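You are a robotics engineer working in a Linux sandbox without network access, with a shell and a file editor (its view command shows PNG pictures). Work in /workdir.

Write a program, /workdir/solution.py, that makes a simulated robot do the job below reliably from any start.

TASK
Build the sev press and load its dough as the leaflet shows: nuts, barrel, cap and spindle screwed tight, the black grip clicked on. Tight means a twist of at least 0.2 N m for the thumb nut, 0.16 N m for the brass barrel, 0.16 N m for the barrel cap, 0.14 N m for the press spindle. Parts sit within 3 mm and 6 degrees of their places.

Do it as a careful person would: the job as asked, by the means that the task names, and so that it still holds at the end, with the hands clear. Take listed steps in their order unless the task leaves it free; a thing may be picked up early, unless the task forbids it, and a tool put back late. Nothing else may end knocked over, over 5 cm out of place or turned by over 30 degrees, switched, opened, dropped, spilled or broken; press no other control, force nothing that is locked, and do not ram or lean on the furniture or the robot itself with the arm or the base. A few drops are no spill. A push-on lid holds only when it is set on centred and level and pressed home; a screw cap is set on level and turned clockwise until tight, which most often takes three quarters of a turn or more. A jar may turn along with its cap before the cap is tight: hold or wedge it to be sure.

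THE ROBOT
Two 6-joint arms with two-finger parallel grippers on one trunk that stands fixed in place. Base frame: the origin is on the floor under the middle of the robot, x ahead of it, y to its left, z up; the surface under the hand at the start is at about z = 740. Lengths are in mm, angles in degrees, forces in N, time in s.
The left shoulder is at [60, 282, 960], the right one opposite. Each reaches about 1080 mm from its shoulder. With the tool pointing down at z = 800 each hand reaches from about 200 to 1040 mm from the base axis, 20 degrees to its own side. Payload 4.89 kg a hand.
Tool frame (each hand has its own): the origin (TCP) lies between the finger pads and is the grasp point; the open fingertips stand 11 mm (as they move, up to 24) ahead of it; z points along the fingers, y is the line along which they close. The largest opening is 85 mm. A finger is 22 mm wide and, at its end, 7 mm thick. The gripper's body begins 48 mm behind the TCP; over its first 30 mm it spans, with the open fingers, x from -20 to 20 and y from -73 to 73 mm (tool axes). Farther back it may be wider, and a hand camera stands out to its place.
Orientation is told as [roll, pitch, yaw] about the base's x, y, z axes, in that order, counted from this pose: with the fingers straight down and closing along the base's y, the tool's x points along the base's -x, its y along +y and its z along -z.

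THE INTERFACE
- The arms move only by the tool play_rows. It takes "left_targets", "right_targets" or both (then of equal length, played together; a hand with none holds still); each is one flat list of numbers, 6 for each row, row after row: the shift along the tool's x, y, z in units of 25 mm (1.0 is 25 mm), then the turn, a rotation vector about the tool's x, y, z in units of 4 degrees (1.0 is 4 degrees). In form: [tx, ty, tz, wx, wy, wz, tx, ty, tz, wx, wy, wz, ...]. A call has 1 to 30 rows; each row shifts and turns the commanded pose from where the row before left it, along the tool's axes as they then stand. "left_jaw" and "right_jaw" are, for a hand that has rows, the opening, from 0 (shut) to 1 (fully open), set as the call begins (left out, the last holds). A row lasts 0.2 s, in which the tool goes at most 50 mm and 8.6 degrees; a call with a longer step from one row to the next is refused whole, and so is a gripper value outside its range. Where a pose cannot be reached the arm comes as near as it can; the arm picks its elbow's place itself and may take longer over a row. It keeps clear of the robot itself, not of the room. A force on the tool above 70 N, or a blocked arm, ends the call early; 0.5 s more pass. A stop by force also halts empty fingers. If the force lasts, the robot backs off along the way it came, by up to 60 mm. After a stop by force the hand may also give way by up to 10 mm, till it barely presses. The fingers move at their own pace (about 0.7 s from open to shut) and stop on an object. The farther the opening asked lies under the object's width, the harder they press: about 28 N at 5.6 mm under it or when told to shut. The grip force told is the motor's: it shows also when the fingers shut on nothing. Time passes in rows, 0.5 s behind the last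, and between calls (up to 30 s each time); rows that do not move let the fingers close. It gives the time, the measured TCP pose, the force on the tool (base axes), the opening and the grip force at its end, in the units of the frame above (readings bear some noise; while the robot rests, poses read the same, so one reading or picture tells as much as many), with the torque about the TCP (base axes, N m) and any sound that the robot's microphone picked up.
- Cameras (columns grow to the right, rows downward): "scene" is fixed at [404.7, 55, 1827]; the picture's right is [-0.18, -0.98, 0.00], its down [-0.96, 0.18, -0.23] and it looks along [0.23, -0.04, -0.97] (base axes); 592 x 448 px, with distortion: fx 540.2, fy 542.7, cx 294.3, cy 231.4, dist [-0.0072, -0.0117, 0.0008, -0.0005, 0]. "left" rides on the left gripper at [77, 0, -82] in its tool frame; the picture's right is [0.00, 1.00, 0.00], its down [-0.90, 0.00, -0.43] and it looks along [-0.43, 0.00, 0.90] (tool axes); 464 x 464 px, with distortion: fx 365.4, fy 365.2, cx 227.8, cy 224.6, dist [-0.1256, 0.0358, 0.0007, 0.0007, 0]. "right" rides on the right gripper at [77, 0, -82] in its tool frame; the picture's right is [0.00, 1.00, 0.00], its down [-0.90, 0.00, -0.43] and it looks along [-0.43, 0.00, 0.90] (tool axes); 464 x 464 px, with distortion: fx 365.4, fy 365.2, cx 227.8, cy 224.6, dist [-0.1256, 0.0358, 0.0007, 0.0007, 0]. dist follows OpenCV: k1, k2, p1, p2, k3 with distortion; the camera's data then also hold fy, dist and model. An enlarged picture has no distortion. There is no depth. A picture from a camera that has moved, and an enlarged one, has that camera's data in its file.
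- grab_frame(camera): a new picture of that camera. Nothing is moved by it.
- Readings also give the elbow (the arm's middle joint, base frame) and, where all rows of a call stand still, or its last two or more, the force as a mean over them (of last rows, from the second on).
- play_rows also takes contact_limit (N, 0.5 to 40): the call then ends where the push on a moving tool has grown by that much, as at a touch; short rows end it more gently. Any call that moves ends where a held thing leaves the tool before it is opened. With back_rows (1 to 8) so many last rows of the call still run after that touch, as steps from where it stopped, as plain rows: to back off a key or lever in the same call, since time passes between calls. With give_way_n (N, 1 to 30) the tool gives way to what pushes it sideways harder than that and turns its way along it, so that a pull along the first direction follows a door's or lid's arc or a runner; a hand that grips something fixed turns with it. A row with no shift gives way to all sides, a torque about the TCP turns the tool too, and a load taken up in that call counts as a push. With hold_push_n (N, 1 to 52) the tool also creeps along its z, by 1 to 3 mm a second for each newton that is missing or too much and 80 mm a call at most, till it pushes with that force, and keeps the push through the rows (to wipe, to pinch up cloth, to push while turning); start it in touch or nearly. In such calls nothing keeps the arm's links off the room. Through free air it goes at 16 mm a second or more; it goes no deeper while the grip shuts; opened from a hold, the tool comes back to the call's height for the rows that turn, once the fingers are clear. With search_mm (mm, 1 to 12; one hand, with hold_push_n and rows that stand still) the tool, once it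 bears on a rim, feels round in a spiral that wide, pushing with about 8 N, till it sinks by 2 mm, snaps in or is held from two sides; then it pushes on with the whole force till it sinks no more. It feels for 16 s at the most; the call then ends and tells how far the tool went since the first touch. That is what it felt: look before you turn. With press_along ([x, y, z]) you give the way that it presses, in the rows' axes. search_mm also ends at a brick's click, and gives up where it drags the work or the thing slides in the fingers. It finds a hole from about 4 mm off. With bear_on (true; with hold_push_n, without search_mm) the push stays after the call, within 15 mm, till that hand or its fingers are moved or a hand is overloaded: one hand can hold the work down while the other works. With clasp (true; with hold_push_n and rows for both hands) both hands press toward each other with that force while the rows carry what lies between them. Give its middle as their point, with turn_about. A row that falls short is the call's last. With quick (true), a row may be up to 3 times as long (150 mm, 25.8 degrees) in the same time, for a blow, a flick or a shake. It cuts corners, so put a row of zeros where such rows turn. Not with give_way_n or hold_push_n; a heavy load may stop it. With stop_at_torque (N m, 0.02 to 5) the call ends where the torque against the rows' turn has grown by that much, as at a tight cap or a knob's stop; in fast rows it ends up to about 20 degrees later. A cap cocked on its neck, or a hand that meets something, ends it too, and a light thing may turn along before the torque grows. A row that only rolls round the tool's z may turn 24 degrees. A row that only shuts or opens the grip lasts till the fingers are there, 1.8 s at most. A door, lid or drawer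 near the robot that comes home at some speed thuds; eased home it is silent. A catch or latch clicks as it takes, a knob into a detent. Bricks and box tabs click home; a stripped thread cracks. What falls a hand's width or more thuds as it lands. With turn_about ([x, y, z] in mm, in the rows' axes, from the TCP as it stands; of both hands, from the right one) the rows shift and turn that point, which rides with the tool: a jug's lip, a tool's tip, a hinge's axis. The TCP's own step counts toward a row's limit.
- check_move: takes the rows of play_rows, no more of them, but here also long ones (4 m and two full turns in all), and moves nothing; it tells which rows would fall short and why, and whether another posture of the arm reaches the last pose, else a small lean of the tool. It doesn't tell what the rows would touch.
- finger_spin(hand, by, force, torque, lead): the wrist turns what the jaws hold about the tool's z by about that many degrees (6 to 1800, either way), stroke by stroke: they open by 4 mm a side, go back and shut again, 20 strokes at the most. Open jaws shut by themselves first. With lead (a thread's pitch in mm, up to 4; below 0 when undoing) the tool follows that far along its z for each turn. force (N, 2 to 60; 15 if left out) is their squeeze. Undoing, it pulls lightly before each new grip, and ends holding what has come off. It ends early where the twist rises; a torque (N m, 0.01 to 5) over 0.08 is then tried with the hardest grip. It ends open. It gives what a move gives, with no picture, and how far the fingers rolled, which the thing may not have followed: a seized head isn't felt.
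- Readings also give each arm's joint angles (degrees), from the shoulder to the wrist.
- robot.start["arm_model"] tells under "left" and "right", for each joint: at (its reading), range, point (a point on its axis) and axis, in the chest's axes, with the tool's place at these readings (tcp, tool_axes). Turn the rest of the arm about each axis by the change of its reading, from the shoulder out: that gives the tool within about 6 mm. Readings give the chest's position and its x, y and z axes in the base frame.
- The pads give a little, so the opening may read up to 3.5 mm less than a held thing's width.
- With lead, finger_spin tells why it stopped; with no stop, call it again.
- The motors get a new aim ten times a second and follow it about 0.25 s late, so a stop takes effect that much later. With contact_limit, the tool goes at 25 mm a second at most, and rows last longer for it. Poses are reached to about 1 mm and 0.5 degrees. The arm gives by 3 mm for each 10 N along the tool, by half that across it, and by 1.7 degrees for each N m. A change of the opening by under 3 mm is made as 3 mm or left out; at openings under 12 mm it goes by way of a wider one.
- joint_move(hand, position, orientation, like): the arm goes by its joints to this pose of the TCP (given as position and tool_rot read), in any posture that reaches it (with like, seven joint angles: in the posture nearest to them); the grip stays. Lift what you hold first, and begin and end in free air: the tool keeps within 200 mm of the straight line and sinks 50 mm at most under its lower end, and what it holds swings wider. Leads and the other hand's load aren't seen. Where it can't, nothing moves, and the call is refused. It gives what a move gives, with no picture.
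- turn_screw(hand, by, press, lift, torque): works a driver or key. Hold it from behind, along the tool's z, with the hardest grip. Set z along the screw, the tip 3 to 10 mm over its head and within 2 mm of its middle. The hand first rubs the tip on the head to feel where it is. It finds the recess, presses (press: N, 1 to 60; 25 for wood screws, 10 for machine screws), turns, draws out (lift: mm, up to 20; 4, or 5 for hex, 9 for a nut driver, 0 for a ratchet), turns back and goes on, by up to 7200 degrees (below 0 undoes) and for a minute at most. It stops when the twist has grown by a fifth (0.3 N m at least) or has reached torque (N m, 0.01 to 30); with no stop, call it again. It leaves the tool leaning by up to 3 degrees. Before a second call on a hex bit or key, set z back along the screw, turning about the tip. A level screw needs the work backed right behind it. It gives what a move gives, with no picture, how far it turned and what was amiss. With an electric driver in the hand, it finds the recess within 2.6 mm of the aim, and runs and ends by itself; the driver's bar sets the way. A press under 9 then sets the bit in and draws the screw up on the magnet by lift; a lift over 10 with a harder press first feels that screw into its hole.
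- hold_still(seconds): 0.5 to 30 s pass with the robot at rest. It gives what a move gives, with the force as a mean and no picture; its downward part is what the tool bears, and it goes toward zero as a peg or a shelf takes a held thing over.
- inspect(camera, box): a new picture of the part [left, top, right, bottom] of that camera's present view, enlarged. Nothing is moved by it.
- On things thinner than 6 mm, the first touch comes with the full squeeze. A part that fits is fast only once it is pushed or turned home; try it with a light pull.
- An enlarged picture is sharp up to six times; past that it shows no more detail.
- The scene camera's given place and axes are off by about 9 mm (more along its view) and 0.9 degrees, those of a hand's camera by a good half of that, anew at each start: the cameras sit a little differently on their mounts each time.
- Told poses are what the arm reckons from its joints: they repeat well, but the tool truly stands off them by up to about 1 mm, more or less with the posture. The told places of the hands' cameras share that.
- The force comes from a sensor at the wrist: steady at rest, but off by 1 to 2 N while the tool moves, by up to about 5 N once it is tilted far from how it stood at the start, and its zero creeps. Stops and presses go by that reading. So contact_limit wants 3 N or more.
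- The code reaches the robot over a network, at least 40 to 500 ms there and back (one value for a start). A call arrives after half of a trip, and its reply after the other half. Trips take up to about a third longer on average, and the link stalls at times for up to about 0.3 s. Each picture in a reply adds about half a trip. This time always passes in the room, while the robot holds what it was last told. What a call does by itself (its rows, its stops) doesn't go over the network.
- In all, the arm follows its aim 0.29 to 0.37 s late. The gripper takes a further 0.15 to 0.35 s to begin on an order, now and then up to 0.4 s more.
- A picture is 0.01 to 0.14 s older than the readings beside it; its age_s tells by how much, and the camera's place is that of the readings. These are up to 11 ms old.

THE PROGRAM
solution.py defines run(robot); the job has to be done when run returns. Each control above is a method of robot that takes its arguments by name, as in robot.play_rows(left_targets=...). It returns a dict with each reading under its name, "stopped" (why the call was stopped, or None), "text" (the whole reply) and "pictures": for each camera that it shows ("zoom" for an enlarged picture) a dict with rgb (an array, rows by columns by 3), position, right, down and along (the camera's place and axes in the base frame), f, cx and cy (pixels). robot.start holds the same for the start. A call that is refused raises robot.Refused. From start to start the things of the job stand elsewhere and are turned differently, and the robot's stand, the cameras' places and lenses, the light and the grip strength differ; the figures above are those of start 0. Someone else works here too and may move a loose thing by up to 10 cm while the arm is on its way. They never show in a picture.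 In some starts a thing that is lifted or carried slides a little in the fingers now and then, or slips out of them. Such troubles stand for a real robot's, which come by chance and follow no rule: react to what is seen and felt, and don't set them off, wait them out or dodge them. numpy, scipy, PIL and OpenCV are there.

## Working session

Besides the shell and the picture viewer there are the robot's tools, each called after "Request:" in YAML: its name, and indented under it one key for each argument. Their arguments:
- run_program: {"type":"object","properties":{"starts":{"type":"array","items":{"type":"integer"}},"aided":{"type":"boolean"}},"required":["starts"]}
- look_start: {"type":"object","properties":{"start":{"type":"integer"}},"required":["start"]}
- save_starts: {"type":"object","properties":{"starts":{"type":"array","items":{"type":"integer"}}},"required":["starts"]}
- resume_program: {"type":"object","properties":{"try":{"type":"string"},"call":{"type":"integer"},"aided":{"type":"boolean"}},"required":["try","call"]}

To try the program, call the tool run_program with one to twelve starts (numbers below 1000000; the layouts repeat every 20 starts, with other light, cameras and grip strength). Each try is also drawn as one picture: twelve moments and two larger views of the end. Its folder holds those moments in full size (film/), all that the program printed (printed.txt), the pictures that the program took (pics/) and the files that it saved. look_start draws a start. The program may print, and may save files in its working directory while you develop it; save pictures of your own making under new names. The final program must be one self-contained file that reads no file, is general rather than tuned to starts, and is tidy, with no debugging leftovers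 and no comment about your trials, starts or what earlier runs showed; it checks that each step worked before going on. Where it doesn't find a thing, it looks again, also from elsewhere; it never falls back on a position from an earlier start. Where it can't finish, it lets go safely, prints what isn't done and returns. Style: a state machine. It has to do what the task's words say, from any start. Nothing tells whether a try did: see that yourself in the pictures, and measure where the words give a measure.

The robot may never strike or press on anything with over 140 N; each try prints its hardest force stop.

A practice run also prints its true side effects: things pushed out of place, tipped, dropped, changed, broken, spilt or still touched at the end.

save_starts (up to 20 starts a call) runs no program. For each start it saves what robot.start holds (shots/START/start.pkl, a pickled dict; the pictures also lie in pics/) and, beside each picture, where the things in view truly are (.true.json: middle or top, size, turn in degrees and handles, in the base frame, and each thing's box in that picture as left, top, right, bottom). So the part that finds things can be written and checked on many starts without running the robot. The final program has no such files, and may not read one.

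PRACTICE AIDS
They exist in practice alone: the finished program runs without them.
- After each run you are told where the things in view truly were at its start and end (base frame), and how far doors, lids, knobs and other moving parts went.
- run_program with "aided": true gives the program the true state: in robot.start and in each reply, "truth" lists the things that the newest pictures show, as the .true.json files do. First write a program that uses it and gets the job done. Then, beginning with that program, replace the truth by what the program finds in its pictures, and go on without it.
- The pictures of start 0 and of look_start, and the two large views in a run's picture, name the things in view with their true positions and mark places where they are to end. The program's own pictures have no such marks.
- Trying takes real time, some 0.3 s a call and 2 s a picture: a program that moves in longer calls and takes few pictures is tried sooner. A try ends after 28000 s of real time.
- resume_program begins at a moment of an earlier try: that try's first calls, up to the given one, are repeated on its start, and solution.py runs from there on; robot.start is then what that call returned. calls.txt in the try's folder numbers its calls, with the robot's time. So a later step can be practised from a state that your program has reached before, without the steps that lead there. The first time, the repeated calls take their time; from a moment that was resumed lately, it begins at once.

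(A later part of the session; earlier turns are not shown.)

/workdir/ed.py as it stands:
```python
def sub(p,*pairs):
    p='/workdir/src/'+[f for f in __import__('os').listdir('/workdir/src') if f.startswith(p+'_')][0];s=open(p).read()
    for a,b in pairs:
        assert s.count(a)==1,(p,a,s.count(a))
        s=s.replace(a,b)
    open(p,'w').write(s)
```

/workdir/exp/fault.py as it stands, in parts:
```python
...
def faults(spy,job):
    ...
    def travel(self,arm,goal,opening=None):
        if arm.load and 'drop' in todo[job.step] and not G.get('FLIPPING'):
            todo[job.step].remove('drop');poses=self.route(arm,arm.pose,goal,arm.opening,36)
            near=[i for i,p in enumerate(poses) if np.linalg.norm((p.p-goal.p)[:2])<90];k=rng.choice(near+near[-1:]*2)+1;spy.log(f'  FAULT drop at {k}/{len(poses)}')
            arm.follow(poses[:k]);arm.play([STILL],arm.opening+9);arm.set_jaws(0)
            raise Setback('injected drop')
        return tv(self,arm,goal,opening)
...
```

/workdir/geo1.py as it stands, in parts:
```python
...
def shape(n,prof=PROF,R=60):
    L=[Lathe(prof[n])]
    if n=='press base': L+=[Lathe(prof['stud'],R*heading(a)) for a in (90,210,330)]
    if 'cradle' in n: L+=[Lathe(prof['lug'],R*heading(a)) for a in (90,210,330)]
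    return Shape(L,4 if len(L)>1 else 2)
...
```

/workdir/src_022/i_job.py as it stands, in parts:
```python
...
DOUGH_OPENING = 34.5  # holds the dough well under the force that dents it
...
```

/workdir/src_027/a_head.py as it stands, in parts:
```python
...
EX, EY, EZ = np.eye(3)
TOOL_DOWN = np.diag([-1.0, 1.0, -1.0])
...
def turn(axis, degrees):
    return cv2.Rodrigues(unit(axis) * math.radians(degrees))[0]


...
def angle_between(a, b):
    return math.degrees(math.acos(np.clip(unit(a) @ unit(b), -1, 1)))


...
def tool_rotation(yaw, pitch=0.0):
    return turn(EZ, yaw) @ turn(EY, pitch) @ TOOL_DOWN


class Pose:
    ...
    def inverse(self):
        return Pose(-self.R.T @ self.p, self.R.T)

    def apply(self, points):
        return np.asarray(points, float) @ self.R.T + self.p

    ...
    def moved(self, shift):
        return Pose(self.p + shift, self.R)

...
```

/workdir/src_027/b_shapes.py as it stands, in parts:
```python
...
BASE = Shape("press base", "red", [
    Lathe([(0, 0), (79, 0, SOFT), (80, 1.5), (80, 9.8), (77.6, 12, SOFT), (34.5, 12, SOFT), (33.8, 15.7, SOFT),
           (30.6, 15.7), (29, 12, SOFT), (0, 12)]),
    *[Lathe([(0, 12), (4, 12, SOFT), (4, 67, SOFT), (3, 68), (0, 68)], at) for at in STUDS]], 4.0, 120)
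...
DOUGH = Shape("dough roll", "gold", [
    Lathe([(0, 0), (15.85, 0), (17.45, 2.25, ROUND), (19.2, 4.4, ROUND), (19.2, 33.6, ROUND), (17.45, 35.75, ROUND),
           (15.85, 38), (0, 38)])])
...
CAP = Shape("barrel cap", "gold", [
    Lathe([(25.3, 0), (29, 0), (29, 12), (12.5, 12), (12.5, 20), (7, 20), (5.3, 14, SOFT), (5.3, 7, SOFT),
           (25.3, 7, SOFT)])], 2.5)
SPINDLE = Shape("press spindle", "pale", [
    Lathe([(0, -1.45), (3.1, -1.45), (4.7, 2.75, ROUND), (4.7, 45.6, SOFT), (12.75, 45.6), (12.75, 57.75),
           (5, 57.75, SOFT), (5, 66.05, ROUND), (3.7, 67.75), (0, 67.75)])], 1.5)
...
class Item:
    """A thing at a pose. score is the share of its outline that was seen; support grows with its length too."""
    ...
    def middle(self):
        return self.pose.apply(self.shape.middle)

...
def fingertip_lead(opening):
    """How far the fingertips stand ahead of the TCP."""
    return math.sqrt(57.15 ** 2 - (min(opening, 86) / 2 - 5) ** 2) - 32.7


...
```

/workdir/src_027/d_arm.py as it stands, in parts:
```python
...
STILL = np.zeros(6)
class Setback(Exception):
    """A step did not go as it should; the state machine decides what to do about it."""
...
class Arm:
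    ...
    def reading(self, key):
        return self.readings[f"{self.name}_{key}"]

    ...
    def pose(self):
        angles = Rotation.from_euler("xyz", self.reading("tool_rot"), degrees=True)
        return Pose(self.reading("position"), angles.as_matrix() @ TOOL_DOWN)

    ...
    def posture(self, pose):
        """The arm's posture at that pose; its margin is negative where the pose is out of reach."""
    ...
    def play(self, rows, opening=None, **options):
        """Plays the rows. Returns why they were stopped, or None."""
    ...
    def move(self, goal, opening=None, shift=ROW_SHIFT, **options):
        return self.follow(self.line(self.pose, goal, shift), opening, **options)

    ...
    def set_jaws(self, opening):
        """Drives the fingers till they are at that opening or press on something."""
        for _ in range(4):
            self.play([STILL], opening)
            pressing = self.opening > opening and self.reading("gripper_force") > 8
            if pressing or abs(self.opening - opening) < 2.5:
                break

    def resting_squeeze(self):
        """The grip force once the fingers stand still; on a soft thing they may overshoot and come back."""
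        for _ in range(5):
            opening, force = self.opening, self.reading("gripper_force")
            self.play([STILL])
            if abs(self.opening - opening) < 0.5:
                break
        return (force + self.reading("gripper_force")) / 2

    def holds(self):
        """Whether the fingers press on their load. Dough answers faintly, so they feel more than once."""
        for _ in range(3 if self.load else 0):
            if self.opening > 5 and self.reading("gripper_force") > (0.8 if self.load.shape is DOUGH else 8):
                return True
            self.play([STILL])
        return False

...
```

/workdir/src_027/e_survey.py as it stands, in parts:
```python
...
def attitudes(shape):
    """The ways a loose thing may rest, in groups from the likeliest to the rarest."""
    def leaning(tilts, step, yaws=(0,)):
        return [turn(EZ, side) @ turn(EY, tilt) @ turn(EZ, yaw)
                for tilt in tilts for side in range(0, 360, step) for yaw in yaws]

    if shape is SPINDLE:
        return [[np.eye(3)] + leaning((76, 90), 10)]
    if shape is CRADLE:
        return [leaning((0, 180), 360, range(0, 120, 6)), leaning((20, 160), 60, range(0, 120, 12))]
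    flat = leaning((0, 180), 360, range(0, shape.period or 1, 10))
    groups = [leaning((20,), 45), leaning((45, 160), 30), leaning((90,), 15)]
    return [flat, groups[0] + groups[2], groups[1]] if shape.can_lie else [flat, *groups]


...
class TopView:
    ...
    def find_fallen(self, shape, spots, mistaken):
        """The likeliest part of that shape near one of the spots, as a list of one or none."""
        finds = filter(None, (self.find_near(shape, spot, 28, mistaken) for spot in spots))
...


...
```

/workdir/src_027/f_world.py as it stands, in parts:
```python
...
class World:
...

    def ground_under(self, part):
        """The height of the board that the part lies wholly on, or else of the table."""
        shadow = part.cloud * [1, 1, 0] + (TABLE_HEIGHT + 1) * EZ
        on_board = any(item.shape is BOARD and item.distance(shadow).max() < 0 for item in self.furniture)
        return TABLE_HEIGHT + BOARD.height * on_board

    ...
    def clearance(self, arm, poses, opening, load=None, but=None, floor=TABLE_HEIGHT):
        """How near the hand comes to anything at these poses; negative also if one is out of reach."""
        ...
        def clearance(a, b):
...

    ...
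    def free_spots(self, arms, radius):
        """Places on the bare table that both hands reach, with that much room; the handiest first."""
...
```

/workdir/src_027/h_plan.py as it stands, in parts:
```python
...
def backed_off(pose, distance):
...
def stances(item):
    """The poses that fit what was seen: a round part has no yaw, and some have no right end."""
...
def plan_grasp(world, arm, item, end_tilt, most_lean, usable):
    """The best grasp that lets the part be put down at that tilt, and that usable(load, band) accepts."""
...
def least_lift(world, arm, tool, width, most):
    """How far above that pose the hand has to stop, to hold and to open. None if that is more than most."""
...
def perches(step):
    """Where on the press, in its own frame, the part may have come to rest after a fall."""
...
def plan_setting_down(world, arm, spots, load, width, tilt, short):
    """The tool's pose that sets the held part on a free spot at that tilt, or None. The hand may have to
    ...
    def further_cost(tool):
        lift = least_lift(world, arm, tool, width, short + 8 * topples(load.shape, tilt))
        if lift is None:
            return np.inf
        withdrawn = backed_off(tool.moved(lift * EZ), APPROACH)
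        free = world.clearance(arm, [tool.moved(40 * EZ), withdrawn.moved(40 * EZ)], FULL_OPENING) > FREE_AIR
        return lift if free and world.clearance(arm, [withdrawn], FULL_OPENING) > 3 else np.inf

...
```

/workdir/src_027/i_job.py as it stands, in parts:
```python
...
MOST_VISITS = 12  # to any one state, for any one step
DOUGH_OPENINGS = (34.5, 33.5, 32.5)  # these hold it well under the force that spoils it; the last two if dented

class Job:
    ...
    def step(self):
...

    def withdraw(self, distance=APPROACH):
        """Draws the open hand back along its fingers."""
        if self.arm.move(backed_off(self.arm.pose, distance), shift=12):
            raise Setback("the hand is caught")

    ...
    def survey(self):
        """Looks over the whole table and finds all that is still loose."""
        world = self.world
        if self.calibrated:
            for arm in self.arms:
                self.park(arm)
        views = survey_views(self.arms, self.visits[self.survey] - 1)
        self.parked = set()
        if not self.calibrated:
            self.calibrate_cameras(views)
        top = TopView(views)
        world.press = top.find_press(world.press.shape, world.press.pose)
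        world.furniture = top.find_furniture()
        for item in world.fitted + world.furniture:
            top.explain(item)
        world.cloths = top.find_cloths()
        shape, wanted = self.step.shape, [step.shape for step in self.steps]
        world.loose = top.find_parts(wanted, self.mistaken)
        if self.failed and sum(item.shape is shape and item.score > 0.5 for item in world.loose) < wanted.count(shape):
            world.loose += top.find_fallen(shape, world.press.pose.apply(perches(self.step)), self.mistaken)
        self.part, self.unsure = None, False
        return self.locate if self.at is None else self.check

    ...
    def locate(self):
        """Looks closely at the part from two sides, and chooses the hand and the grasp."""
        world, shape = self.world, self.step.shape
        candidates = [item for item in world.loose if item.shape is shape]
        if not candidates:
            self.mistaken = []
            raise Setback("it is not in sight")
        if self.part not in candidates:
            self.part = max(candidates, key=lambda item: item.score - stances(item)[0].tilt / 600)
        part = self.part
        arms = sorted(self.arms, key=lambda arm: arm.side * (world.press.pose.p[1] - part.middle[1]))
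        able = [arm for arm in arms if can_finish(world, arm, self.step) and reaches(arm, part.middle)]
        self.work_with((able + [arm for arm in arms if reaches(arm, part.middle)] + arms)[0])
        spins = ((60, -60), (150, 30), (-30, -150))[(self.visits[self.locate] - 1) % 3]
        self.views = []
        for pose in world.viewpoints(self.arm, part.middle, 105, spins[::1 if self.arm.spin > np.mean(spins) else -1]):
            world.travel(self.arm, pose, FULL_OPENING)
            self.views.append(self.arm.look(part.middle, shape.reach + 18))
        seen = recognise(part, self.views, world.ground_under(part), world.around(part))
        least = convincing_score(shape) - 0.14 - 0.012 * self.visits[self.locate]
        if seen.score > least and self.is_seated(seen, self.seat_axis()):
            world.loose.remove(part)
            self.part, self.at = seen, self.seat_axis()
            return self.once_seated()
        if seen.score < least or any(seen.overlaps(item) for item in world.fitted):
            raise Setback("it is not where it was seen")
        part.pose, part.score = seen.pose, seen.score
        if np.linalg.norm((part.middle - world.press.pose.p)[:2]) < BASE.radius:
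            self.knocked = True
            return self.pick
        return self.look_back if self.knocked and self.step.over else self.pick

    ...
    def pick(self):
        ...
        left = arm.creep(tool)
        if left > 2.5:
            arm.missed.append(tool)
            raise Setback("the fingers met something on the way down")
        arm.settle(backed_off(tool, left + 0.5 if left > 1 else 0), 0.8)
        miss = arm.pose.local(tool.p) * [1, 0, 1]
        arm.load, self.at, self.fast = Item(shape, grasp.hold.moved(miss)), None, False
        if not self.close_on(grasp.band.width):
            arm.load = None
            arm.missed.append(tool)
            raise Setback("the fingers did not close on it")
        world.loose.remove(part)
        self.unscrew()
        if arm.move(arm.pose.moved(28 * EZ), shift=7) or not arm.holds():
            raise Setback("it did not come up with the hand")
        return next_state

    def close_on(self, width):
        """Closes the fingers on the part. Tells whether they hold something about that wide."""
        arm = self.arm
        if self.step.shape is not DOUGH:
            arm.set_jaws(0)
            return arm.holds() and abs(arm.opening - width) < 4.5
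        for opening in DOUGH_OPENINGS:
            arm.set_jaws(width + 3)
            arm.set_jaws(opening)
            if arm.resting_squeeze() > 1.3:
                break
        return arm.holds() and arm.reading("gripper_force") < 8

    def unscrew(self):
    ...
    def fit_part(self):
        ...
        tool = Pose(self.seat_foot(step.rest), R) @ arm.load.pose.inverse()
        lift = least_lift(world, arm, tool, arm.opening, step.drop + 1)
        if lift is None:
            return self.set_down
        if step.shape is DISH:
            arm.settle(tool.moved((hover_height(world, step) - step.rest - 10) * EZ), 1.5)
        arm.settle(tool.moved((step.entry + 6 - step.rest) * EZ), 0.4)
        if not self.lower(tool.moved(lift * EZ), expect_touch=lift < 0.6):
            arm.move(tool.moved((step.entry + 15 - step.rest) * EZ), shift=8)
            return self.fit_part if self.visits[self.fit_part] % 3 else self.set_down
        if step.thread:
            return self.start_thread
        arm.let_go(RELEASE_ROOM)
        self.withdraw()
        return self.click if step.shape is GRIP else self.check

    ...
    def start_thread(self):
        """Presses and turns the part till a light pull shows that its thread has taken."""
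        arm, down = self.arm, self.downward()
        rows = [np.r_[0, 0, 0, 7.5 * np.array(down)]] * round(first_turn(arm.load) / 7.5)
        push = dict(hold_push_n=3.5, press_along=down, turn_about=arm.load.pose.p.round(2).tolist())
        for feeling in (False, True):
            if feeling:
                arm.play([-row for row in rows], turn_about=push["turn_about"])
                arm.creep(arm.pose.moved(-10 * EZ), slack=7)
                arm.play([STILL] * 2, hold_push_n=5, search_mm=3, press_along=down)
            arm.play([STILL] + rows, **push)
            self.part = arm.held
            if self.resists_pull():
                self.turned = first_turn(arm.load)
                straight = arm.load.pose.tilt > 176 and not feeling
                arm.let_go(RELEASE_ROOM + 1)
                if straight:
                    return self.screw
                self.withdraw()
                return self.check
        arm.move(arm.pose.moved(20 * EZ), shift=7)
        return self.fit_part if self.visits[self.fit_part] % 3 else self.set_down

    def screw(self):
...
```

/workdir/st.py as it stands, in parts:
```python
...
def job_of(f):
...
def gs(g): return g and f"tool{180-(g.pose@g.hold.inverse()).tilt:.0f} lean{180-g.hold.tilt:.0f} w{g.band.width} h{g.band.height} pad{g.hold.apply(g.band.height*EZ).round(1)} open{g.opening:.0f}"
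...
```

```bash
cd /workdir && cat > t43.py <<'EOF'
exec(open('st.py').read())
import time
def trial(job,tilt,most):
    w=job.world;arm=job.arm;spots=w.free_spots(job.arms,CAP.reach);res=[]
    def us(load,band):
        t=plan_setting_down(w,arm,spots,load,band.width,tilt,2.5)
        if t: res.append((load,t))
        return t
    g=plan_grasp(w,arm,job.part,tilt,most,us)
    if not g: return None
    t=[t for l,t in res if abs(l.pose.tilt-g.hold.tilt)<1][0]
    return gs(g)+f' -> tilt {(t@g.hold).tilt:.0f} pitch {180-t.tilt:.0f} lift {least_lift(w,arm,t,58,11)}'
for run,n,p in (('027_start139',491,(537.9,-66.8)),('027_start137',None,(442,-250))):
    import glob
    fs=sorted(glob.glob(f'runs/{run}/state*.pkl'),key=lambda f:int(f.split('state')[1][:-4]))
    job=job_of(fs[-1]);print(fs[-1],job.step.shape.name,job.arm.name)
    cap=[i for i in job.world.loose if i.shape is CAP][0];cap.pose=Pose([*p,740+CAP.height],turn(EY,180));job.part=cap
    job.arm=job.arms[1]
    for tilt,most in ((62,70),(66,75),(62,80),(70,70),(82,58),(90,58)):
        t0=time.time();print(tilt,most,trial(job,tilt,most),round(time.time()-t0,1))
EOF
python t43.py; grep -n "^CAP" -A4 src/b_shapes.py; grep -h "set_down barrel cap" -A12 runs/026_start137/log.txt | grep "see_load.fit\|^#" | cut -c1-170 | head; grep -h "barrel cap sc" runs/026_start137/log.txt | grep recognise | cut -c1-170 | head -20
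```

```text
runs/027_start139/state491.pkl barrel cap right
62 70 None 1.3
66 75 tool40 lean140 w58 h7 pad[ 0.   0.  14.2] open72 -> tilt 70 pitch 70 lift 2.201927992461851 0.2
62 80 None 2.0
70 70 tool40 lean140 w58 h7 pad[ 0.   0.  14.2] open72 -> tilt 70 pitch 70 lift 2.201927992461851 0.2
82 58 tool40 lean140 w58 h7 pad[ 0.   0.  14.2] open72 -> tilt 82 pitch 58 lift 0 0.1
90 58 tool40 lean140 w58 h7 pad[ 0.   0.  14.2] open72 -> tilt 90 pitch 50 lift 0 0.1
runs/027_start137/state615.pkl barrel cap right
196:CAP = Shape("barrel cap", "gold", [
197-    Lathe([(25.3, 0), (29, 0), (29, 12), (12.5, 12), (12.5, 20), (7, 20), (5.3, 14, SOFT), (5.3, 7, SOFT),
198-           (25.3, 7, SOFT)])], 2.5)
199-SPINDLE = Shape("press spindle", "pale", [
200-    Lathe([(0, -1.45), (3.1, -1.45), (4.7, 2.75, ROUND), (4.7, 45.6, SOFT), (12.75, 45.6), (12.75, 57.75),
# set_down barrel cap call673 t1255.9
  > see_load.fit v[675] barrel cap sc0.44 su30 p[505.3, 31.8, 793.7] tilt69.9 yaw-22.7 TRUE [500.0, 40.0, 797.0] tilt72 z[759.0, 836.0]
# survey barrel cap call678 t1267.7
# set_down barrel cap call734 t1393.3
  > see_load.fit v[736] barrel cap sc0.48 su44 p[500.2, 39.8, 765.9] tilt0.3 yaw-15.2 TRUE [500.0, 40.0, 768.0] tilt179 z[758.0, 779.0]
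# locate barrel cap call740 t1403.9
# pick barrel cap call744 t1408.0
# set_down barrel cap call749 t1421.0
  > see_load.fit v[751] barrel cap sc0.58 su87 p[499.7, 50.3, 791.7] tilt72.1 yaw-179.9 TRUE [500.0, 40.0, 795.0] tilt72 z[753.0, 837.0]
# survey barrel cap call754 t1432.2
  > locate.recognise v[619, 621] barrel cap sc0.80 su183 p[590.2, -234.2, 750.3] tilt0.0 yaw-0.0 TRUE [590.0, -235.0, 759.0] tilt0 z[749.0, 769.0]
  > locate.recognise v[663, 665] barrel cap sc0.66 su132 p[637.6, -66.5, 761.2] tilt179.5 yaw-180.0 TRUE [638.0, -67.0, 750.0] tilt180 z[740.0, 760.0]
  > locate.recognise v[706, 708] barrel cap sc0.55 su91 p[481.6, 83.9, 748.4] tilt0.3 yaw0.0 TRUE [482.0, 83.0, 750.0] tilt180 z[740.0, 760.0]
  > locate.recognise v[742, 744] barrel cap sc0.66 su127 p[499.3, 40.6, 760.2] tilt179.8 yaw180.0 TRUE [500.0, 40.0, 750.0] tilt180 z[740.0, 760.0]
  > locate.recognise v[782, 784] barrel cap sc0.69 su140 p[485.3, -7.2, 761.1] tilt179.8 yaw-179.8 TRUE [485.0, -8.0, 750.0] tilt180 z[740.0, 760.0]
  > locate.recognise v[827, 829] barrel cap sc0.68 su134 p[485.4, -6.4, 761.1] tilt179.5 yaw-180.0 TRUE [486.0, -7.0, 750.0] tilt180 z[740.0, 760.0]
  > locate.recognise v[867, 869] barrel cap sc0.67 su134 p[473.6, 74.0, 760.1] tilt179.8 yaw-180.0 TRUE [474.0, 73.0, 750.0] tilt180 z[740.0, 760.0]
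  > locate.recognise v[907, 909] barrel cap sc0.68 su139 p[501.8, -5.0, 761.2] tilt179.8 yaw-180.0 TRUE [502.0, -6.0, 750.0] tilt180 z[740.0, 760.0]
  > locate.recognise v[947, 949] barrel cap sc0.66 su127 p[473.8, 88.3, 760.1] tilt179.6 yaw180.0 TRUE [474.0, 88.0, 750.0] tilt180 z[740.0, 760.0]
  > locate.recognise v[987, 989] barrel cap sc0.67 su134 p[509.5, -5.3, 761.2] tilt179.8 yaw179.9 TRUE [509.0, -6.0, 750.0] tilt180 z[740.0, 760.0]
  > locate.recognise v[1028, 1030] barrel cap sc0.69 su137 p[491.7, 82.2, 760.3] tilt179.8 yaw-180.0 TRUE [492.0, 82.0, 750.0] tilt180 z[740.0, 760.0]
  > locate.recognise v[1068, 1070] barrel cap sc0.61 su109 p[488.3, -0.4, 759.6] tilt177.0 yaw180.0 TRUE [489.0, -1.0, 750.0] tilt180 z[740.0, 760.0]Traceback (most recent call last):
  File "/workdir/t43.py", line 17, in <module>
    cap=[i for i in job.world.loose if i.shape is CAP][0];cap.pose=Pose([*p,740+CAP.height],turn(EY,180));job.part=cap
        ~~~~~~~~~~~~~~~~~~~~~~~~~~~~~~~~~~~~~~~~~~~~~~^^^
IndexError: list index out of range
```

```bash
cd /workdir && cp -r src src_027b && python - <<'EOF'
from ed import sub
sub('h',("leans = [lean for lean in range(-150, 151, 10) if abs(abs(lean) - end_tilt) <= most_lean]",
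"leans = [lean for lean in range(-150, 151, 10) if abs(abs(lean) - end_tilt) <= most_lean]"),
("np.arange(-70, 71.0)","np.arange(-80, 81.0)"))
EOF
cat > t43.py <<'EOF'
exec(open('st.py').read())
import time,glob
def trial(job,tilt,most):
    w=job.world;arm=job.arm;spots=w.free_spots(job.arms,CAP.reach);res=[]
    def us(load,band):
        t=plan_setting_down(w,arm,spots,load,band.width,tilt,2.5)
        res.append((load,t))
        return t
    g=plan_grasp(w,arm,job.part,tilt,most,us)
    if not g: return None,[(round(180-l.pose.tilt),l.pose.p.round().tolist()) for l,t in res][:6]
    t=[t for l,t in res if abs(l.pose.tilt-g.hold.tilt)<1 and t][0]
    return gs(g)+f' -> tilt {(t@g.hold).tilt:.0f} pitch {180-t.tilt:.0f} lift {least_lift(w,arm,t,58,11):.1f} cam {t.R[2,0]:.1f}'
for run,p in (('027_start139',(537.9,-66.8)),('027_start137',(442,-250)),('027_start121',(500,40)),('027_start123',(460,100))):
    fs=sorted(glob.glob(f'runs/{run}/state*.pkl'),key=lambda f:int(f.split('state')[1][:-4]))
    for f in fs:
        job=job_of(f)
        if job.step.shape is CAP: break
    print(f,job.step.shape.name,job.arm.name)
    cap=[i for i in job.world.loose if i.shape is CAP][0];cap.pose=Pose([*p,740+CAP.height],turn(EY,180));job.part=cap
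    job.arm=job.arms[1]
    for tilt,most in ((62,70),(62,80),(64,76)):
        t0=time.time();print(tilt,most,trial(job,tilt,most),round(time.time()-t0,1))
EOF
python t43.py; grep -H -A3 "set_down barrel cap" runs/027*/log.txt | grep "see_load.fit" | cut -c1-190
```

```text
runs/027_start139/state491.pkl barrel cap right
62 70 (None, [(130, [5.0, 0.0, 10.0]), (130, [1.0, 0.0, 10.0]), (130, [-1.0, 0.0, 10.0]), (130, [5.0, 0.0, 12.0]), (130, [5.0, 0.0, 13.0]), (130, [1.0, 0.0, 12.0])]) 1.3
62 80 (None, [(130, [5.0, 0.0, 10.0]), (140, [-4.0, 0.0, 9.0]), (140, [4.0, 0.0, 9.0]), (130, [1.0, 0.0, 10.0]), (140, [-0.0, 0.0, 9.0]), (130, [-1.0, 0.0, 10.0])]) 2.8
64 76 (None, [(130, [5.0, 0.0, 10.0]), (140, [-4.0, 0.0, 9.0]), (140, [4.0, 0.0, 9.0]), (130, [1.0, 0.0, 10.0]), (140, [-0.0, 0.0, 9.0]), (130, [-1.0, 0.0, 10.0])]) 3.2
runs/027_start137/state606.pkl barrel cap right
62 70 (None, [(130, [5.0, 0.0, 10.0]), (130, [1.0, 0.0, 10.0]), (130, [-1.0, 0.0, 10.0]), (130, [5.0, 0.0, 12.0]), (130, [5.0, 0.0, 13.0]), (130, [1.0, 0.0, 12.0])]) 1.6
62 80 (None, [(140, [-4.0, 0.0, 9.0]), (130, [5.0, 0.0, 10.0]), (140, [-0.0, 0.0, 9.0]), (140, [4.0, 0.0, 9.0]), (130, [1.0, 0.0, 10.0]), (140, [2.0, 0.0, 9.0])]) 2.2
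64 76 (None, [(140, [-4.0, 0.0, 9.0]), (130, [5.0, 0.0, 10.0]), (140, [-0.0, 0.0, 9.0]), (140, [4.0, 0.0, 9.0]), (130, [1.0, 0.0, 10.0]), (140, [2.0, 0.0, 9.0])]) 2.3
runs/027_start121/state597.pkl barrel cap left
62 70 (None, [(130, [5.0, 0.0, 10.0]), (130, [1.0, 0.0, 10.0]), (130, [-1.0, 0.0, 10.0]), (130, [5.0, 0.0, 12.0]), (130, [5.0, 0.0, 13.0]), (130, [1.0, 0.0, 12.0])]) 1.9
62 80 (None, [(130, [5.0, 0.0, 10.0]), (140, [-4.0, 0.0, 9.0]), (140, [4.0, 0.0, 9.0]), (130, [1.0, 0.0, 10.0]), (140, [-0.0, 0.0, 9.0]), (130, [-1.0, 0.0, 10.0])]) 3.4
64 76 (None, [(130, [5.0, 0.0, 10.0]), (140, [-4.0, 0.0, 9.0]), (140, [4.0, 0.0, 9.0]), (130, [1.0, 0.0, 10.0]), (140, [-0.0, 0.0, 9.0]), (130, [-1.0, 0.0, 10.0])]) 3.5
runs/027_start123/state717.pkl barrel cap left
62 70 (None, [(130, [5.0, 0.0, 10.0]), (130, [1.0, 0.0, 10.0]), (130, [-1.0, 0.0, 10.0]), (130, [5.0, 0.0, 12.0]), (130, [5.0, 0.0, 13.0]), (130, [1.0, 0.0, 12.0])]) 1.7
62 80 (None, [(130, [5.0, 0.0, 10.0]), (140, [-4.0, 0.0, 9.0]), (130, [1.0, 0.0, 10.0]), (140, [4.0, 0.0, 9.0]), (140, [-0.0, 0.0, 9.0]), (130, [-1.0, 0.0, 10.0])]) 3.1
64 76 (None, [(130, [5.0, 0.0, 10.0]), (140, [-4.0, 0.0, 9.0]), (140, [4.0, 0.0, 9.0]), (130, [1.0, 0.0, 10.0]), (140, [-0.0, 0.0, 9.0]), (130, [-1.0, 0.0, 10.0])]) 3.2
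runs/027_start139/log.txt-  > see_load.fit v[502] barrel cap sc0.63 su77 p[541.1, -29.5, 796.0] tilt108.0 yaw-162.8 TRUE [541.0, -38.0, 793.0] tilt108 z[752.0, 834.0]
```

```bash
cd /workdir && sed -i 's/short + 8 \* topples(load.shape, tilt)/short + 16 * topples(load.shape, tilt)/' src/h_plan.py && sed -i 's/least_lift(w,arm,t,58,11)/least_lift(w,arm,t,58,19)/; s/for l,t in res\]\[:6\]/for l,t in res][:0]/' t43.py && python t43.py
```

```text
runs/027_start139/state491.pkl barrel cap right
62 70 (None, []) 1.3
62 80 (None, []) 2.2
64 76 (None, []) 2.5
runs/027_start137/state606.pkl barrel cap right
62 70 (None, []) 1.4
62 80 (None, []) 2.6
64 76 (None, []) 2.8
runs/027_start121/state597.pkl barrel cap left
62 70 (None, []) 1.8
62 80 (None, []) 3.1
64 76 (None, []) 4.2
runs/027_start123/state717.pkl barrel cap left
62 70 (None, []) 2.1
62 80 (None, []) 3.8
64 76 (None, []) 3.9
```

```bash
cd /workdir && cat > t44.py <<'EOF'
exec(open('st.py').read())
job=job_of('runs/027_start139/state491.pkl');w=job.world;arm=job.arms[1]
spots=w.free_spots(job.arms,CAP.reach);print([s[:2].tolist() for s in spots[:8:2]])
band=BANDS[CAP][0]
for lean in (140,-140,130,-130):
  for aside in (0,6.5,-6.5):
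    R=turn(EY,lean)@TOOL_DOWN
    load=Item(CAP,Pose([aside,0,fingertip_lead(58)-5])@Pose(7*EZ,R).inverse())
    for tilt in (62,65):
        pitch = min(np.arange(-80, 81.0), key=lambda pitch: 0.05 * abs(pitch) + abs(angle_between(tool_rotation(0, pitch) @ load.pose.axis, EZ) - tilt))
        out=[]
        for yaw in range(0,360,30):
            tool = Pose(R=tool_rotation(yaw, pitch));part = Item(CAP, tool @ load.pose);tool = tool.moved(spots[0] - [*part.middle[:2], part.lowest])
            m=arm.posture(tool.moved(20*EZ)).margin
            if m>0:
                l=least_lift(w,arm,tool,58,60);wd=backed_off(tool.moved((l or 0)*EZ),35)
                out.append((yaw,round(m),l and round(l,1),round(w.clearance(arm,[wd],85),1),round(w.clearance(arm,[tool.moved(40*EZ),wd.moved(40*EZ)],85),1)))
        print(lean,aside,tilt,pitch,out)
EOF
python t44.py
```

```text
[[540.0, -40.0], [540.0, 0.0], [540.0, -60.0], [520.0, -60.0]]
140 0 62 78.0 [(240, 18, None, np.float64(-64.6), np.float64(-33.6))]
140 0 65 75.0 [(180, 16, None, np.float64(-51.2), np.float64(-20.8)), (240, 19, np.float64(57.6), np.float64(11.9), np.float64(-17.1))]
140 6.5 62 78.0 [(240, 18, None, np.float64(-70.8), np.float64(-39.9))]
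140 6.5 65 75.0 [(180, 16, None, np.float64(-57.4), np.float64(-27.0)), (240, 19, None, np.float64(-51.9), np.float64(-23.3))]
140 -6.5 62 78.0 [(240, 18, None, np.float64(-58.3), np.float64(-27.3))]
140 -6.5 65 75.0 [(180, 16, np.float64(55.0), np.float64(10.1), np.float64(-14.5)), (240, 20, np.float64(51.4), np.float64(11.8), np.float64(-10.9))]
-140 0 62 -78.0 [(0, 15, None, np.float64(-68.4), np.float64(-36.0)), (30, 12, None, np.float64(-70.3), np.float64(-37.6)), (60, 18, None, np.float64(-64.4), np.float64(-33.4))]
-140 0 65 -75.0 [(0, 16, None, np.float64(-51.0), np.float64(-20.6)), (30, 15, None, np.float64(-53.9), np.float64(-23.0)), (60, 19, np.float64(57.4), np.float64(11.9), np.float64(-16.9))]
-140 6.5 62 -78.0 [(0, 16, None, np.float64(-62.0), np.float64(-29.7)), (30, 12, None, np.float64(-64.0), np.float64(-31.3)), (60, 18, None, np.float64(-58.1), np.float64(-27.1))]
-140 6.5 65 -75.0 [(0, 16, np.float64(54.9), np.float64(10.1), np.float64(-14.4)), (30, 15, np.float64(57.2), np.float64(9.6), np.float64(-16.7)), (60, 20, np.float64(51.3), np.float64(11.8), np.float64(-10.8))]
-140 -6.5 62 -78.0 [(0, 15, None, np.float64(-74.7), np.float64(-42.4)), (30, 12, None, np.float64(-76.7), np.float64(-44.0)), (60, 18, None, np.float64(-70.7), np.float64(-39.7))]
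-140 -6.5 65 -75.0 [(0, 16, None, np.float64(-57.3), np.float64(-26.9)), (30, 15, None, np.float64(-60.2), np.float64(-29.3)), (60, 19, None, np.float64(-51.7), np.float64(-23.1))]
130 0 62 68.0 [(180, 19, np.float64(26.1), np.float64(14.5), np.float64(14.4)), (240, 23, np.float64(20.2), np.float64(16.7), np.float64(20.3)), (270, 4, 0, np.float64(15.0), 24.0), (300, 2, np.float64(7.4), -100.0, -100.0)]
130 0 65 65.0 [(180, 20, np.float64(10.6), np.float64(16.3), 24.0), (240, 25, np.float64(3.9), np.float64(18.5), 24.0), (270, 7, 0, np.float64(23.6), 24.0), (300, 7, np.float64(0.5), np.float64(15.3), 24.0)]
130 6.5 62 68.0 [(180, 19, np.float64(32.1), np.float64(14.6), np.float64(8.4)), (240, 23, np.float64(26.0), np.float64(16.8), np.float64(14.5)), (270, 4, np.float64(4.6), np.float64(13.6), 24.0), (300, 2, np.float64(13.4), -100.0, -100.0)]
130 6.5 65 65.0 [(180, 20, np.float64(16.4), np.float64(16.4), 24.0), (240, 25, np.float64(9.6), np.float64(18.6), 24.0), (270, 7, 0, np.float64(17.7), 24.0), (300, 7, np.float64(6.4), np.float64(15.3), 24.0)]
130 -6.5 62 68.0 [(180, 19, np.float64(20.2), np.float64(14.5), np.float64(20.3)), (240, 24, np.float64(14.4), np.float64(16.6), 24.0), (270, 4, 0, np.float64(21.0), 24.0), (300, 3, np.float64(1.3), -100.0, -100.0)]
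130 -6.5 65 65.0 [(180, 21, np.float64(4.8), np.float64(16.3), 24.0), (240, 26, 0, np.float64(20.1), 24.0), (270, 7, 0, 24.0, 24.0), (300, 7, 0, np.float64(20.7), 24.0)]
-130 0 62 -68.0 [(0, 19, 36.5, np.float64(13.8), np.float64(4.2)), (30, 22, 36.5, np.float64(13.8), np.float64(4.2)), (60, 23, 36.5, np.float64(13.8), np.float64(4.2)), (90, 4, 36.5, np.float64(13.8), np.float64(4.2)), (120, 2, np.float64(45.1), -100.0, -100.0)]
-130 0 65 -65.0 [(0, 20, np.float64(28.9), np.float64(15.3), np.float64(11.6)), (30, 25, np.float64(28.9), np.float64(15.3), np.float64(11.6)), (60, 25, np.float64(28.9), np.float64(15.3), np.float64(11.6)), (90, 7, np.float64(28.9), np.float64(15.3), np.float64(11.6)), (120, 7, np.float64(37.7), np.float64(15.3), np.float64(2.8))]
-130 6.5 62 -68.0 [(0, 19, np.float64(30.3), np.float64(13.6), np.float64(10.2)), (30, 22, np.float64(30.3), np.float64(13.6), np.float64(10.2)), (60, 24, np.float64(30.3), np.float64(13.6), np.float64(10.2)), (90, 4, np.float64(30.3), np.float64(13.6), np.float64(10.2)), (120, 3, np.float64(39.1), -100.0, -100.0)]
-130 6.5 65 -65.0 [(0, 21, np.float64(23.0), np.float64(15.3), np.float64(17.5)), (30, 25, np.float64(23.0), np.float64(15.3), np.float64(17.5)), (60, 26, np.float64(23.0), np.float64(15.3), np.float64(17.5)), (90, 7, np.float64(23.0), np.float64(15.3), np.float64(17.5)), (120, 7, np.float64(31.8), np.float64(15.3), np.float64(8.7))]
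-130 -6.5 62 -68.0 [(0, 19, np.float64(42.3), np.float64(13.6), np.float64(-1.8)), (30, 22, np.float64(42.3), np.float64(13.6), np.float64(-1.8)), (60, 23, np.float64(42.3), np.float64(13.6), np.float64(-1.8)), (90, 4, np.float64(42.3), np.float64(13.6), np.float64(-1.8)), (120, 2, np.float64(51.1), -100.0, -100.0)]
-130 -6.5 65 -65.0 [(0, 20, np.float64(34.8), np.float64(15.3), np.float64(5.7)), (30, 25, np.float64(34.8), np.float64(15.3), np.float64(5.7)), (60, 25, np.float64(34.8), np.float64(15.3), np.float64(5.7)), (90, 7, np.float64(34.8), np.float64(15.3), np.float64(5.7)), (120, 7, np.float64(43.6), np.float64(15.3), np.float64(-3.1))]
```

```bash
cd /workdir && cp src_027b/h_plan.py src/ && python - <<'EOF'
from ed import sub
sub('h',("leans = [lean for lean in range(-150, 151, 10) if abs(abs(lean) - end_tilt) <= most_lean]",
"leans = [lean for lean in (*range(-150, 151, 10), -135, 135) if abs(abs(lean) - end_tilt) <= most_lean]"),
("62 if shape is CAP","65 if shape is CAP"))
EOF
sed -i 's/((62,70),(62,80),(64,76))/((65,70),(66,70),(67,70))/' t43.py; python t43.py
```

```text
runs/027_start139/state491.pkl barrel cap right
65 70 tool45 lean135 w58 h7 pad[ 4.   0.  14.2] open72 -> tilt 65 pitch 70 lift 2.6 cam 0.9 0.5
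66 70 tool45 lean135 w58 h7 pad[ 4.   0.  14.2] open72 -> tilt 66 pitch 69 lift 0.3 cam 0.9 0.5
67 70 tool45 lean135 w58 h7 pad[ 4.   0.  14.2] open72 -> tilt 67 pitch 68 lift 0.0 cam 0.9 0.4
runs/027_start137/state606.pkl barrel cap right
65 70 tool45 lean135 w58 h7 pad[ 4.   0.  14.2] open72 -> tilt 65 pitch 70 lift 2.5 cam 0.9 0.4
66 70 tool45 lean135 w58 h7 pad[ 4.   0.  14.2] open72 -> tilt 66 pitch 69 lift 0.4 cam 0.9 0.4
67 70 tool45 lean135 w58 h7 pad[ 4.   0.  14.2] open72 -> tilt 67 pitch 68 lift 0.0 cam 0.9 0.3
runs/027_start121/state597.pkl barrel cap left
65 70 tool45 lean135 w58 h7 pad[ 4.   0.  14.2] open72 -> tilt 65 pitch 70 lift 2.5 cam 0.9 0.4
66 70 tool45 lean135 w58 h7 pad[ 4.   0.  14.2] open72 -> tilt 66 pitch 69 lift 0.3 cam 0.9 0.4
67 70 tool45 lean135 w58 h7 pad[ 4.   0.  14.2] open72 -> tilt 67 pitch 68 lift 0.0 cam 0.9 0.4
runs/027_start123/state717.pkl barrel cap left
65 70 (None, []) 2.9
66 70 (None, []) 3.2
67 70 tool45 lean135 w58 h7 pad[ 4.   0.  14.2] open72 -> tilt 67 pitch 68 lift 0.0 cam 0.9 0.3
```

```bash
cd /workdir && cat runs/02[1-7]*/log.txt | grep -E "jaw=(41|52|42\.[0-9]) " | grep -oE " g[0-9.]+" | sort | uniq -c | sort -k2 | tr '\n' ' '; echo; python - <<'EOF'
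from ed import sub
sub('h',("""    if shape is SPINDLE:
        return [79]
    return [0, 90 if shape.can_lie else 62 if shape is CAP else 72]
""","""    if shape is SPINDLE:
        return [79]
    return [0, 65, 67] if shape is CAP else [0, 90 if shape.can_lie else 72]
"""))
sub('d',("""    def resting_squeeze(self):
        \"\"\"The grip force once the fingers stand still; on a soft thing they may overshoot and come back.\"\"\"
        for _ in range(5):
            opening, force = self.opening, self.reading("gripper_force")
            self.play([STILL])
            if abs(self.opening - opening) < 0.5:
                break
        return (force + self.reading("gripper_force")) / 2
""","""    def resting_squeeze(self):
        \"\"\"The grip force once the fingers stand still; on a soft thing they may overshoot and come back.\"\"\"
        openings, forces = [], []
        while len(forces) < 3 or np.ptp(openings[-3:]) > 0.9 and len(forces) < 10:
            self.play([STILL])
            openings.append(self.opening)
            forces.append(self.reading("gripper_force"))
        return np.mean(forces[-3:])
"""),
("(0.8 if self.load.shape is DOUGH else 8)","(0.45 if self.load.shape is DOUGH else 8)"))
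sub('i',("DOUGH_OPENINGS = (34.5, 33.5, 32.5)  # these hold it well under the force that spoils it; the last two if dented",
"DOUGH_OPENING = 34.5  # holds it lightly, and does not spoil it even if the fingers overshoot"),
("""        if self.step.shape is not DOUGH:
            arm.set_jaws(0)
            return arm.holds() and abs(arm.opening - width) < 4.5
        for opening in DOUGH_OPENINGS:
            arm.set_jaws(width + 3)
            arm.set_jaws(opening)
            if arm.resting_squeeze() > 1.3:
                break
        return arm.holds() and arm.reading("gripper_force") < 8
""","""        if self.step.shape is DOUGH:
            arm.set_jaws(width + 3)
            arm.play([STILL], DOUGH_OPENING)
            return 0.75 < arm.resting_squeeze() < 8
        arm.set_jaws(0)
        return arm.holds() and abs(arm.opening - width) < 4.5
"""),
("""            arm.load = None
            arm.missed.append(tool)
            raise Setback("the fingers did not close on it")""",
"""            arm.load = None
            arm.missed += [tool @ Pose(R=turn(EZ, spin)) for spin in (-24, 0, 24)]
            raise Setback("the fingers did not close on it")"""))
EOF
grep -n "def let_go" -A8 src/d_arm.py
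```

```text
     38  g0.0      34  g0.1       7  g0.2 
201:    def let_go(self, room):
202-        """Opens the fingers by that much."""
203-        opening = min(self.opening + room, FULL_OPENING)
204-        self.set_jaws(opening)
205-        if self.opening < opening - 4:
206-            raise Setback("the fingers do not open")
207-        self.load = None
208-
209-    # LookingTraceback (most recent call last):
  File "<stdin>", line 2, in <module>
  File "/workdir/ed.py", line 4, in sub
    assert s.count(a)==1,(p,a,s.count(a))
           ^^^^^^^^^^^^^
AssertionError: ('/workdir/src/h_plan.py', '    if shape is SPINDLE:\n        return [79]\n    return [0, 90 if shape.can_lie else 62 if shape is CAP else 72]\n', 0)
```

```bash
cd /workdir && python - <<'EOF'
from ed import sub
sub('h',("""    return [0, 90 if shape.can_lie else 65 if shape is CAP else 72]
""","""    return [0, 65, 67] if shape is CAP else [0, 90 if shape.can_lie else 72]
"""))
sub('d',("""        for _ in range(5):
            opening, force = self.opening, self.reading("gripper_force")
            self.play([STILL])
            if abs(self.opening - opening) < 0.5:
                break
        return (force + self.reading("gripper_force")) / 2
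""","""        openings, forces = [], []
        while len(forces) < 3 or np.ptp(openings[-3:]) > 0.9 and len(forces) < 10:
            self.play([STILL])
            openings.append(self.opening)
            forces.append(self.reading("gripper_force"))
        return np.mean(forces[-3:])
"""),
("(0.8 if self.load.shape is DOUGH else 8)","(0.45 if self.load.shape is DOUGH else 8)"))
sub('i',("DOUGH_OPENINGS = (34.5, 33.5, 32.5)  # these hold it well under the force that spoils it; the last two if dented",
"DOUGH_OPENING = 34.5  # holds it lightly, and does not spoil it even if the fingers overshoot"),
("""        if self.step.shape is not DOUGH:
            arm.set_jaws(0)
            return arm.holds() and abs(arm.opening - width) < 4.5
        for opening in DOUGH_OPENINGS:
            arm.set_jaws(width + 3)
            arm.set_jaws(opening)
            if arm.resting_squeeze() > 1.3:
                break
        return arm.holds() and arm.reading("gripper_force") < 8
""","""        if self.step.shape is DOUGH:
            arm.set_jaws(width + 3)
            arm.play([STILL], DOUGH_OPENING)
            return 0.75 < arm.resting_squeeze() < 8
        arm.set_jaws(0)
        return arm.holds() and abs(arm.opening - width) < 4.5
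"""),
("""            arm.load = None
            arm.missed.append(tool)
            raise Setback("the fingers did not close on it")""",
"""            arm.load = None
            arm.missed += [tool @ Pose(R=turn(EZ, spin)) for spin in (-24, 0, 24)]
            raise Setback("the fingers did not close on it")"""),
("""        if self.failed and sum(item.shape is shape and item.score > 0.5 for item in world.loose) < wanted.count(shape):
            world.loose += top.find_fallen(shape, world.press.pose.apply(perches(self.step)), self.mistaken)
""","""        if self.unsure:
            missing = sum(item.shape is shape and item.score > 0.5 for item in world.loose) < wanted.count(shape)
            fallen = top.find_fallen(shape, world.press.pose.apply(perches(self.step)), self.mistaken)
            world.loose += [item for item in fallen if missing or item.score > 0.5]
"""),
("""            self.part = max(candidates, key=lambda item: item.score - stances(item)[0].tilt / 600)
""","""            self.part = max(candidates, key=lambda item: item.score - stances(item)[0].tilt / 600
                            + 0.4 * world.is_on_press(item))
"""),
("""        if np.linalg.norm((part.middle - world.press.pose.p)[:2]) < BASE.radius:
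""","""        if world.is_on_press(part):
"""),
("""            arm.move(tool.moved((step.entry + 15 - step.rest) * EZ), shift=8)
            return self.fit_part if self.visits[self.fit_part] % 3 else self.set_down
""","""            arm.move(tool.moved((step.entry + 15 - step.rest) * EZ), shift=8)
            return self.fit_again()
"""),
("""        arm.move(arm.pose.moved(20 * EZ), shift=7)
        return self.fit_part if self.visits[self.fit_part] % 3 else self.set_down
""","""        arm.move(arm.pose.moved(20 * EZ), shift=7)
        return self.fit_again()
"""),
("""    def withdraw(self, distance=APPROACH):""",
"""    def fit_again(self):
        \"\"\"The state that follows when the part has not gone onto its seat: now and then it is taken anew.\"\"\"
        self.unsure = True
        return self.fit_part if self.visits[self.fit_part] % 3 else self.set_down

    def withdraw(self, distance=APPROACH):"""))
sub('f',("""    def ground_under(self, part):""","""    def is_on_press(self, part):
        return np.linalg.norm((part.middle - self.press.pose.p)[:2]) < BASE.radius

    def ground_under(self, part):"""))
EOF
grep -n "unsure\|self.failed" src/i_job.py
```

```text
23:        self.failed = None  # the state in which the last setback came
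27:        self.unsure = False  # whether things may lie elsewhere than they were last seen
44:                self.failed, state = state, self.recover
82:        self.unsure = True
100:        yaws = range(-9, 10, 3) if self.failed or self.visits[self.fit_part] > 1 else [0]
158:        if self.unsure:
162:        self.part, self.unsure = None, False
318:        return self.survey if self.unsure or toppled else self.locate
531:        arm, self.unsure = self.arm, True
533:        if self.failed in (self.locate, self.pick) and self.part in self.world.loose:
542:        return self.survey if self.at is None or self.failed in (self.check, self.survey) else self.check
```

```bash
cd /workdir && sed -i "s/arm.play(\[STILL\],arm.opening+9);arm.set_jaws(0)/arm.play([STILL],arm.opening+9);arm.set_jaws(DOUGH_OPENING if job.step.shape is DOUGH else 0)/" exp/fault.py && cat both.sh && (time ./both.sh "mock.py") 2>&1 | grep -v "fitted" | cut -c1-160 | tail -40
```

```text
#!/bin/bash
export OMP_NUM_THREADS=1 OPENBLAS_NUM_THREADS=1; (python $1 0 1 2 3 6 10 > v/o1.txt 2>&1 & python $1 12 13 14 15 16 18 > v/o2.txt 2>&1; wait); cat v/o1.txt v/o2.txt
   press spindle t754: locate [tilt79 tool39 lean40 w10 h63.5 open24] pick/r(4s) fit_part start_thread check screw check
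   black hand grip t793: locate [tilt29 tool19 lean10 w55 h19 open69] pick/r fit_part click check
The press is built and loaded.
   finish | sim 797s calls 483 real 20s
== layout 14
   catch dish t79: survey locate pick/l fit_part check
   cradle t193: locate [tilt7 tool7 lean0 w68 h5 open82] pick/l fit_part check
   steel die t504: locate [tilt18 tool18 lean0 w48.8 h9.5 open63] pick/r fit_part check
   brass barrel t555: locate [tilt14 tool14 lean0 w49.4 h48 open63] pick/r fit_part start_thread screw check
   white piston t618: locate [tilt24 tool24 lean0 w41 h16.5 open55] pick/r fit_part check
   press spindle t758: locate [tilt95 tool35 lean60 w25.4 h51.5 open39] pick/r fit_part start_thread check screw check
The press is built and loaded.
   finish | sim 801s calls 484 real 13s
== layout 15
   catch dish t80: survey locate pick/l fit_part check
   cradle t195: locate [tilt7 tool7 lean0 w68 h5 open82] pick/l fit_part check
   thumb nut t528: locate [tilt180 tool40 lean140 w25.8 h9.5 open40] pick/l(4s) set_down locate [tilt90 tool40 lean50 w25.8 h9.5 open40] pick/r set_down locate 
   press spindle t803: locate [tilt68 tool28 lean40 w25.4 h51.5 open39] pick/r fit_part start_thread check screw check
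The press is built and loaded.
   finish | sim 846s calls 512 real 15s
== layout 16
   catch dish t81: survey locate pick/l fit_part check
   leg sleeve t175: locate [tilt90 tool40 lean50 w18 h33 open32] pick/l fit_part check
   cradle t202: locate [tilt8 tool8 lean0 w68 h5 open82] pick/l fit_part check
   thumb nut t484: locate [tilt46 tool46 lean0 w25.8 h9.5 open40] pick/l fit_part start_thread screw check
   press spindle t785: locate [tilt94 tool6 lean100 w25.4 h51.5 open39] pick/r set_down locate [tilt79 tool29 lean50 w25.4 h51.5 open39] pick/r fit_part start_t
The press is built and loaded.
   finish | sim 827s calls 497 real 14s
== layout 18
   catch dish t79: survey locate pick/l fit_part check
   cradle t193: locate [tilt5 tool5 lean0 w68 h5 open82] pick/l fit_part check
   steel die t505: locate [tilt21 tool21 lean0 w48.8 h9.5 open63] pick/r fit_part check
   brass barrel t556: locate [tilt15 tool15 lean0 w49.4 h48 open63] pick/r fit_part start_thread screw check
   press spindle t782: locate [tilt93 tool7 lean100 w25.4 h51.5 open33] pick/r set_down locate [tilt79 tool29 lean50 w25.4 h51.5 open39] pick/l fit_part start_t
The press is built and loaded.
   finish | sim 827s calls 499 real 15s

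real	1m54.187s
user	3m25.780s
sys	0m0.508s
```

```bash
cd /workdir && (time ./both.sh "mock.py -i") 2>&1 | grep -v "fitted" | grep -v "topple \(steel\|catch\|cradle\|black\)" | cut -c1-160 | tail -50
```

```text
   finish | sim 1213s calls 784 real 38s
== layout 15
   catch dish t135: survey locate [tilt180 tool40 lean140 w74 h18 open85] pick/l set_down survey locate pick/l fit_part check
      !! cradle in board [496. 326. 762.] pick
   cradle t305: locate [tilt180 tool40 lean140 w68 h5 open82] pick/l set_down survey locate pick/l fit_part check
   thumb nut t638: locate [tilt180 tool40 lean140 w25.8 h9.5 open40] pick/l(6s) set_down locate [tilt90 tool40 lean50 w25.8 h9.5 open40] pick/r set_down locate 
   steel die t717: locate [tilt180 tool45 lean135 w48.8 h4 open63] pick/r set_down survey locate pick/r fit_part check
   brass barrel t823: locate [tilt180 tool50 lean130 w49.4 h48 open63] pick/r set_down locate [tilt90 tool40 lean50 w49.4 h48 open63] pick/r set_down locate pic
      topple barrel cap from 65 lift 2.4
   barrel cap t994: locate [tilt180 tool45 lean135 w58 h7 open72] pick/r set_down survey locate pick/r fit_part start_thread screw check
   press spindle t1072: locate [tilt68 tool28 lean40 w25.4 h51.5 open39] pick/r fit_part start_thread check screw check
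      !! dropped black hand grip -4.7
      !! right hand in board -1 [532.  60. 777.] set_down
   black hand grip t1164: locate [tilt180 tool40 lean140 w55 h19 open69] pick/r set_down survey locate pick/r fit_part click check
The press is built and loaded.
   finish | sim 1169s calls 741 real 36s
== layout 16
   catch dish t135: survey locate [tilt180 tool45 lean135 w74 h18 open85] pick/l set_down survey locate pick/l fit_part check
   leg sleeve t229: locate [tilt90 tool40 lean50 w18 h33 open32] pick/l(4s) fit_part check
      !! left hand in cradle -3 [460. 133. 789.] set_down
   cradle t312: locate [tilt180 tool50 lean130 w68 h5 open82] pick/l set_down survey locate pick/l fit_part check
   thumb nut t594: locate [tilt46 tool46 lean0 w25.8 h9.5 open40] pick/l fit_part start_thread screw check
   steel die t677: locate [tilt180 tool45 lean135 w48.8 h4 open63] pick/r set_down survey locate pick/r fit_part check
   brass barrel t787: locate [tilt180 tool50 lean130 w49.4 h48 open63] pick/r set_down locate [tilt90 tool42 lean50 w49.4 h48 open63] pick/l set_down locate pic
      topple barrel cap from 65 lift 2.6
   barrel cap t961: locate [tilt180 tool45 lean135 w58 h7 open72] pick/r set_down survey locate pick/r fit_part start_thread screw check
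   press spindle t1064: locate [tilt94 tool6 lean100 w25.4 h51.5 open39] pick/r set_down locate [tilt79 tool29 lean50 w25.4 h51.5 open39] pick/r fit_part start_
      !! dropped black hand grip -5.0
   black hand grip t1154: locate [tilt180 tool40 lean140 w55 h19 open69] pick/r set_down survey locate pick/r fit_part click check
The press is built and loaded.
   finish | sim 1159s calls 727 real 34s
== layout 18
   catch dish t135: survey locate [tilt180 tool40 lean140 w74 h18 open85] pick/l set_down survey locate pick/l fit_part check
      !! left hand in cradle -3 [420.  93. 789.] set_down
   cradle t305: locate [tilt180 tool50 lean130 w68 h5 open82] pick/l set_down survey locate pick/l fit_part check
      !! steel die in board [ 481. -104.  764.] pick
   steel die t670: locate [tilt180 tool45 lean135 w48.8 h4 open63] pick/r(7s) set_down survey locate pick/r fit_part check
      !! brass barrel in board [ 781. -194.  776.] pick
   brass barrel t772: locate [tilt180 tool50 lean130 w49.4 h34 open63] pick/r set_down locate [tilt90 tool40 lean50 w49.4 h48 open63] pick/r set_down locate pic
      topple barrel cap from 65 lift 2.6
   barrel cap t944: locate [tilt180 tool45 lean135 w58 h7 open72] pick/r set_down survey locate pick/r fit_part start_thread screw check
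   press spindle t1051: locate [tilt93 tool7 lean100 w25.4 h51.5 open33] pick/r(4s) set_down locate [tilt79 tool29 lean50 w25.4 h51.5 open39] pick/l fit_part st
      !! dropped black hand grip -5.0
   black hand grip t1145: locate [tilt180 tool40 lean140 w55 h19 open69] pick/r set_down survey locate pick/r fit_part click check
The press is built and loaded.
   finish | sim 1150s calls 728 real 38s

real	3m39.133s
user	7m3.969s
sys	0m0.659s
```

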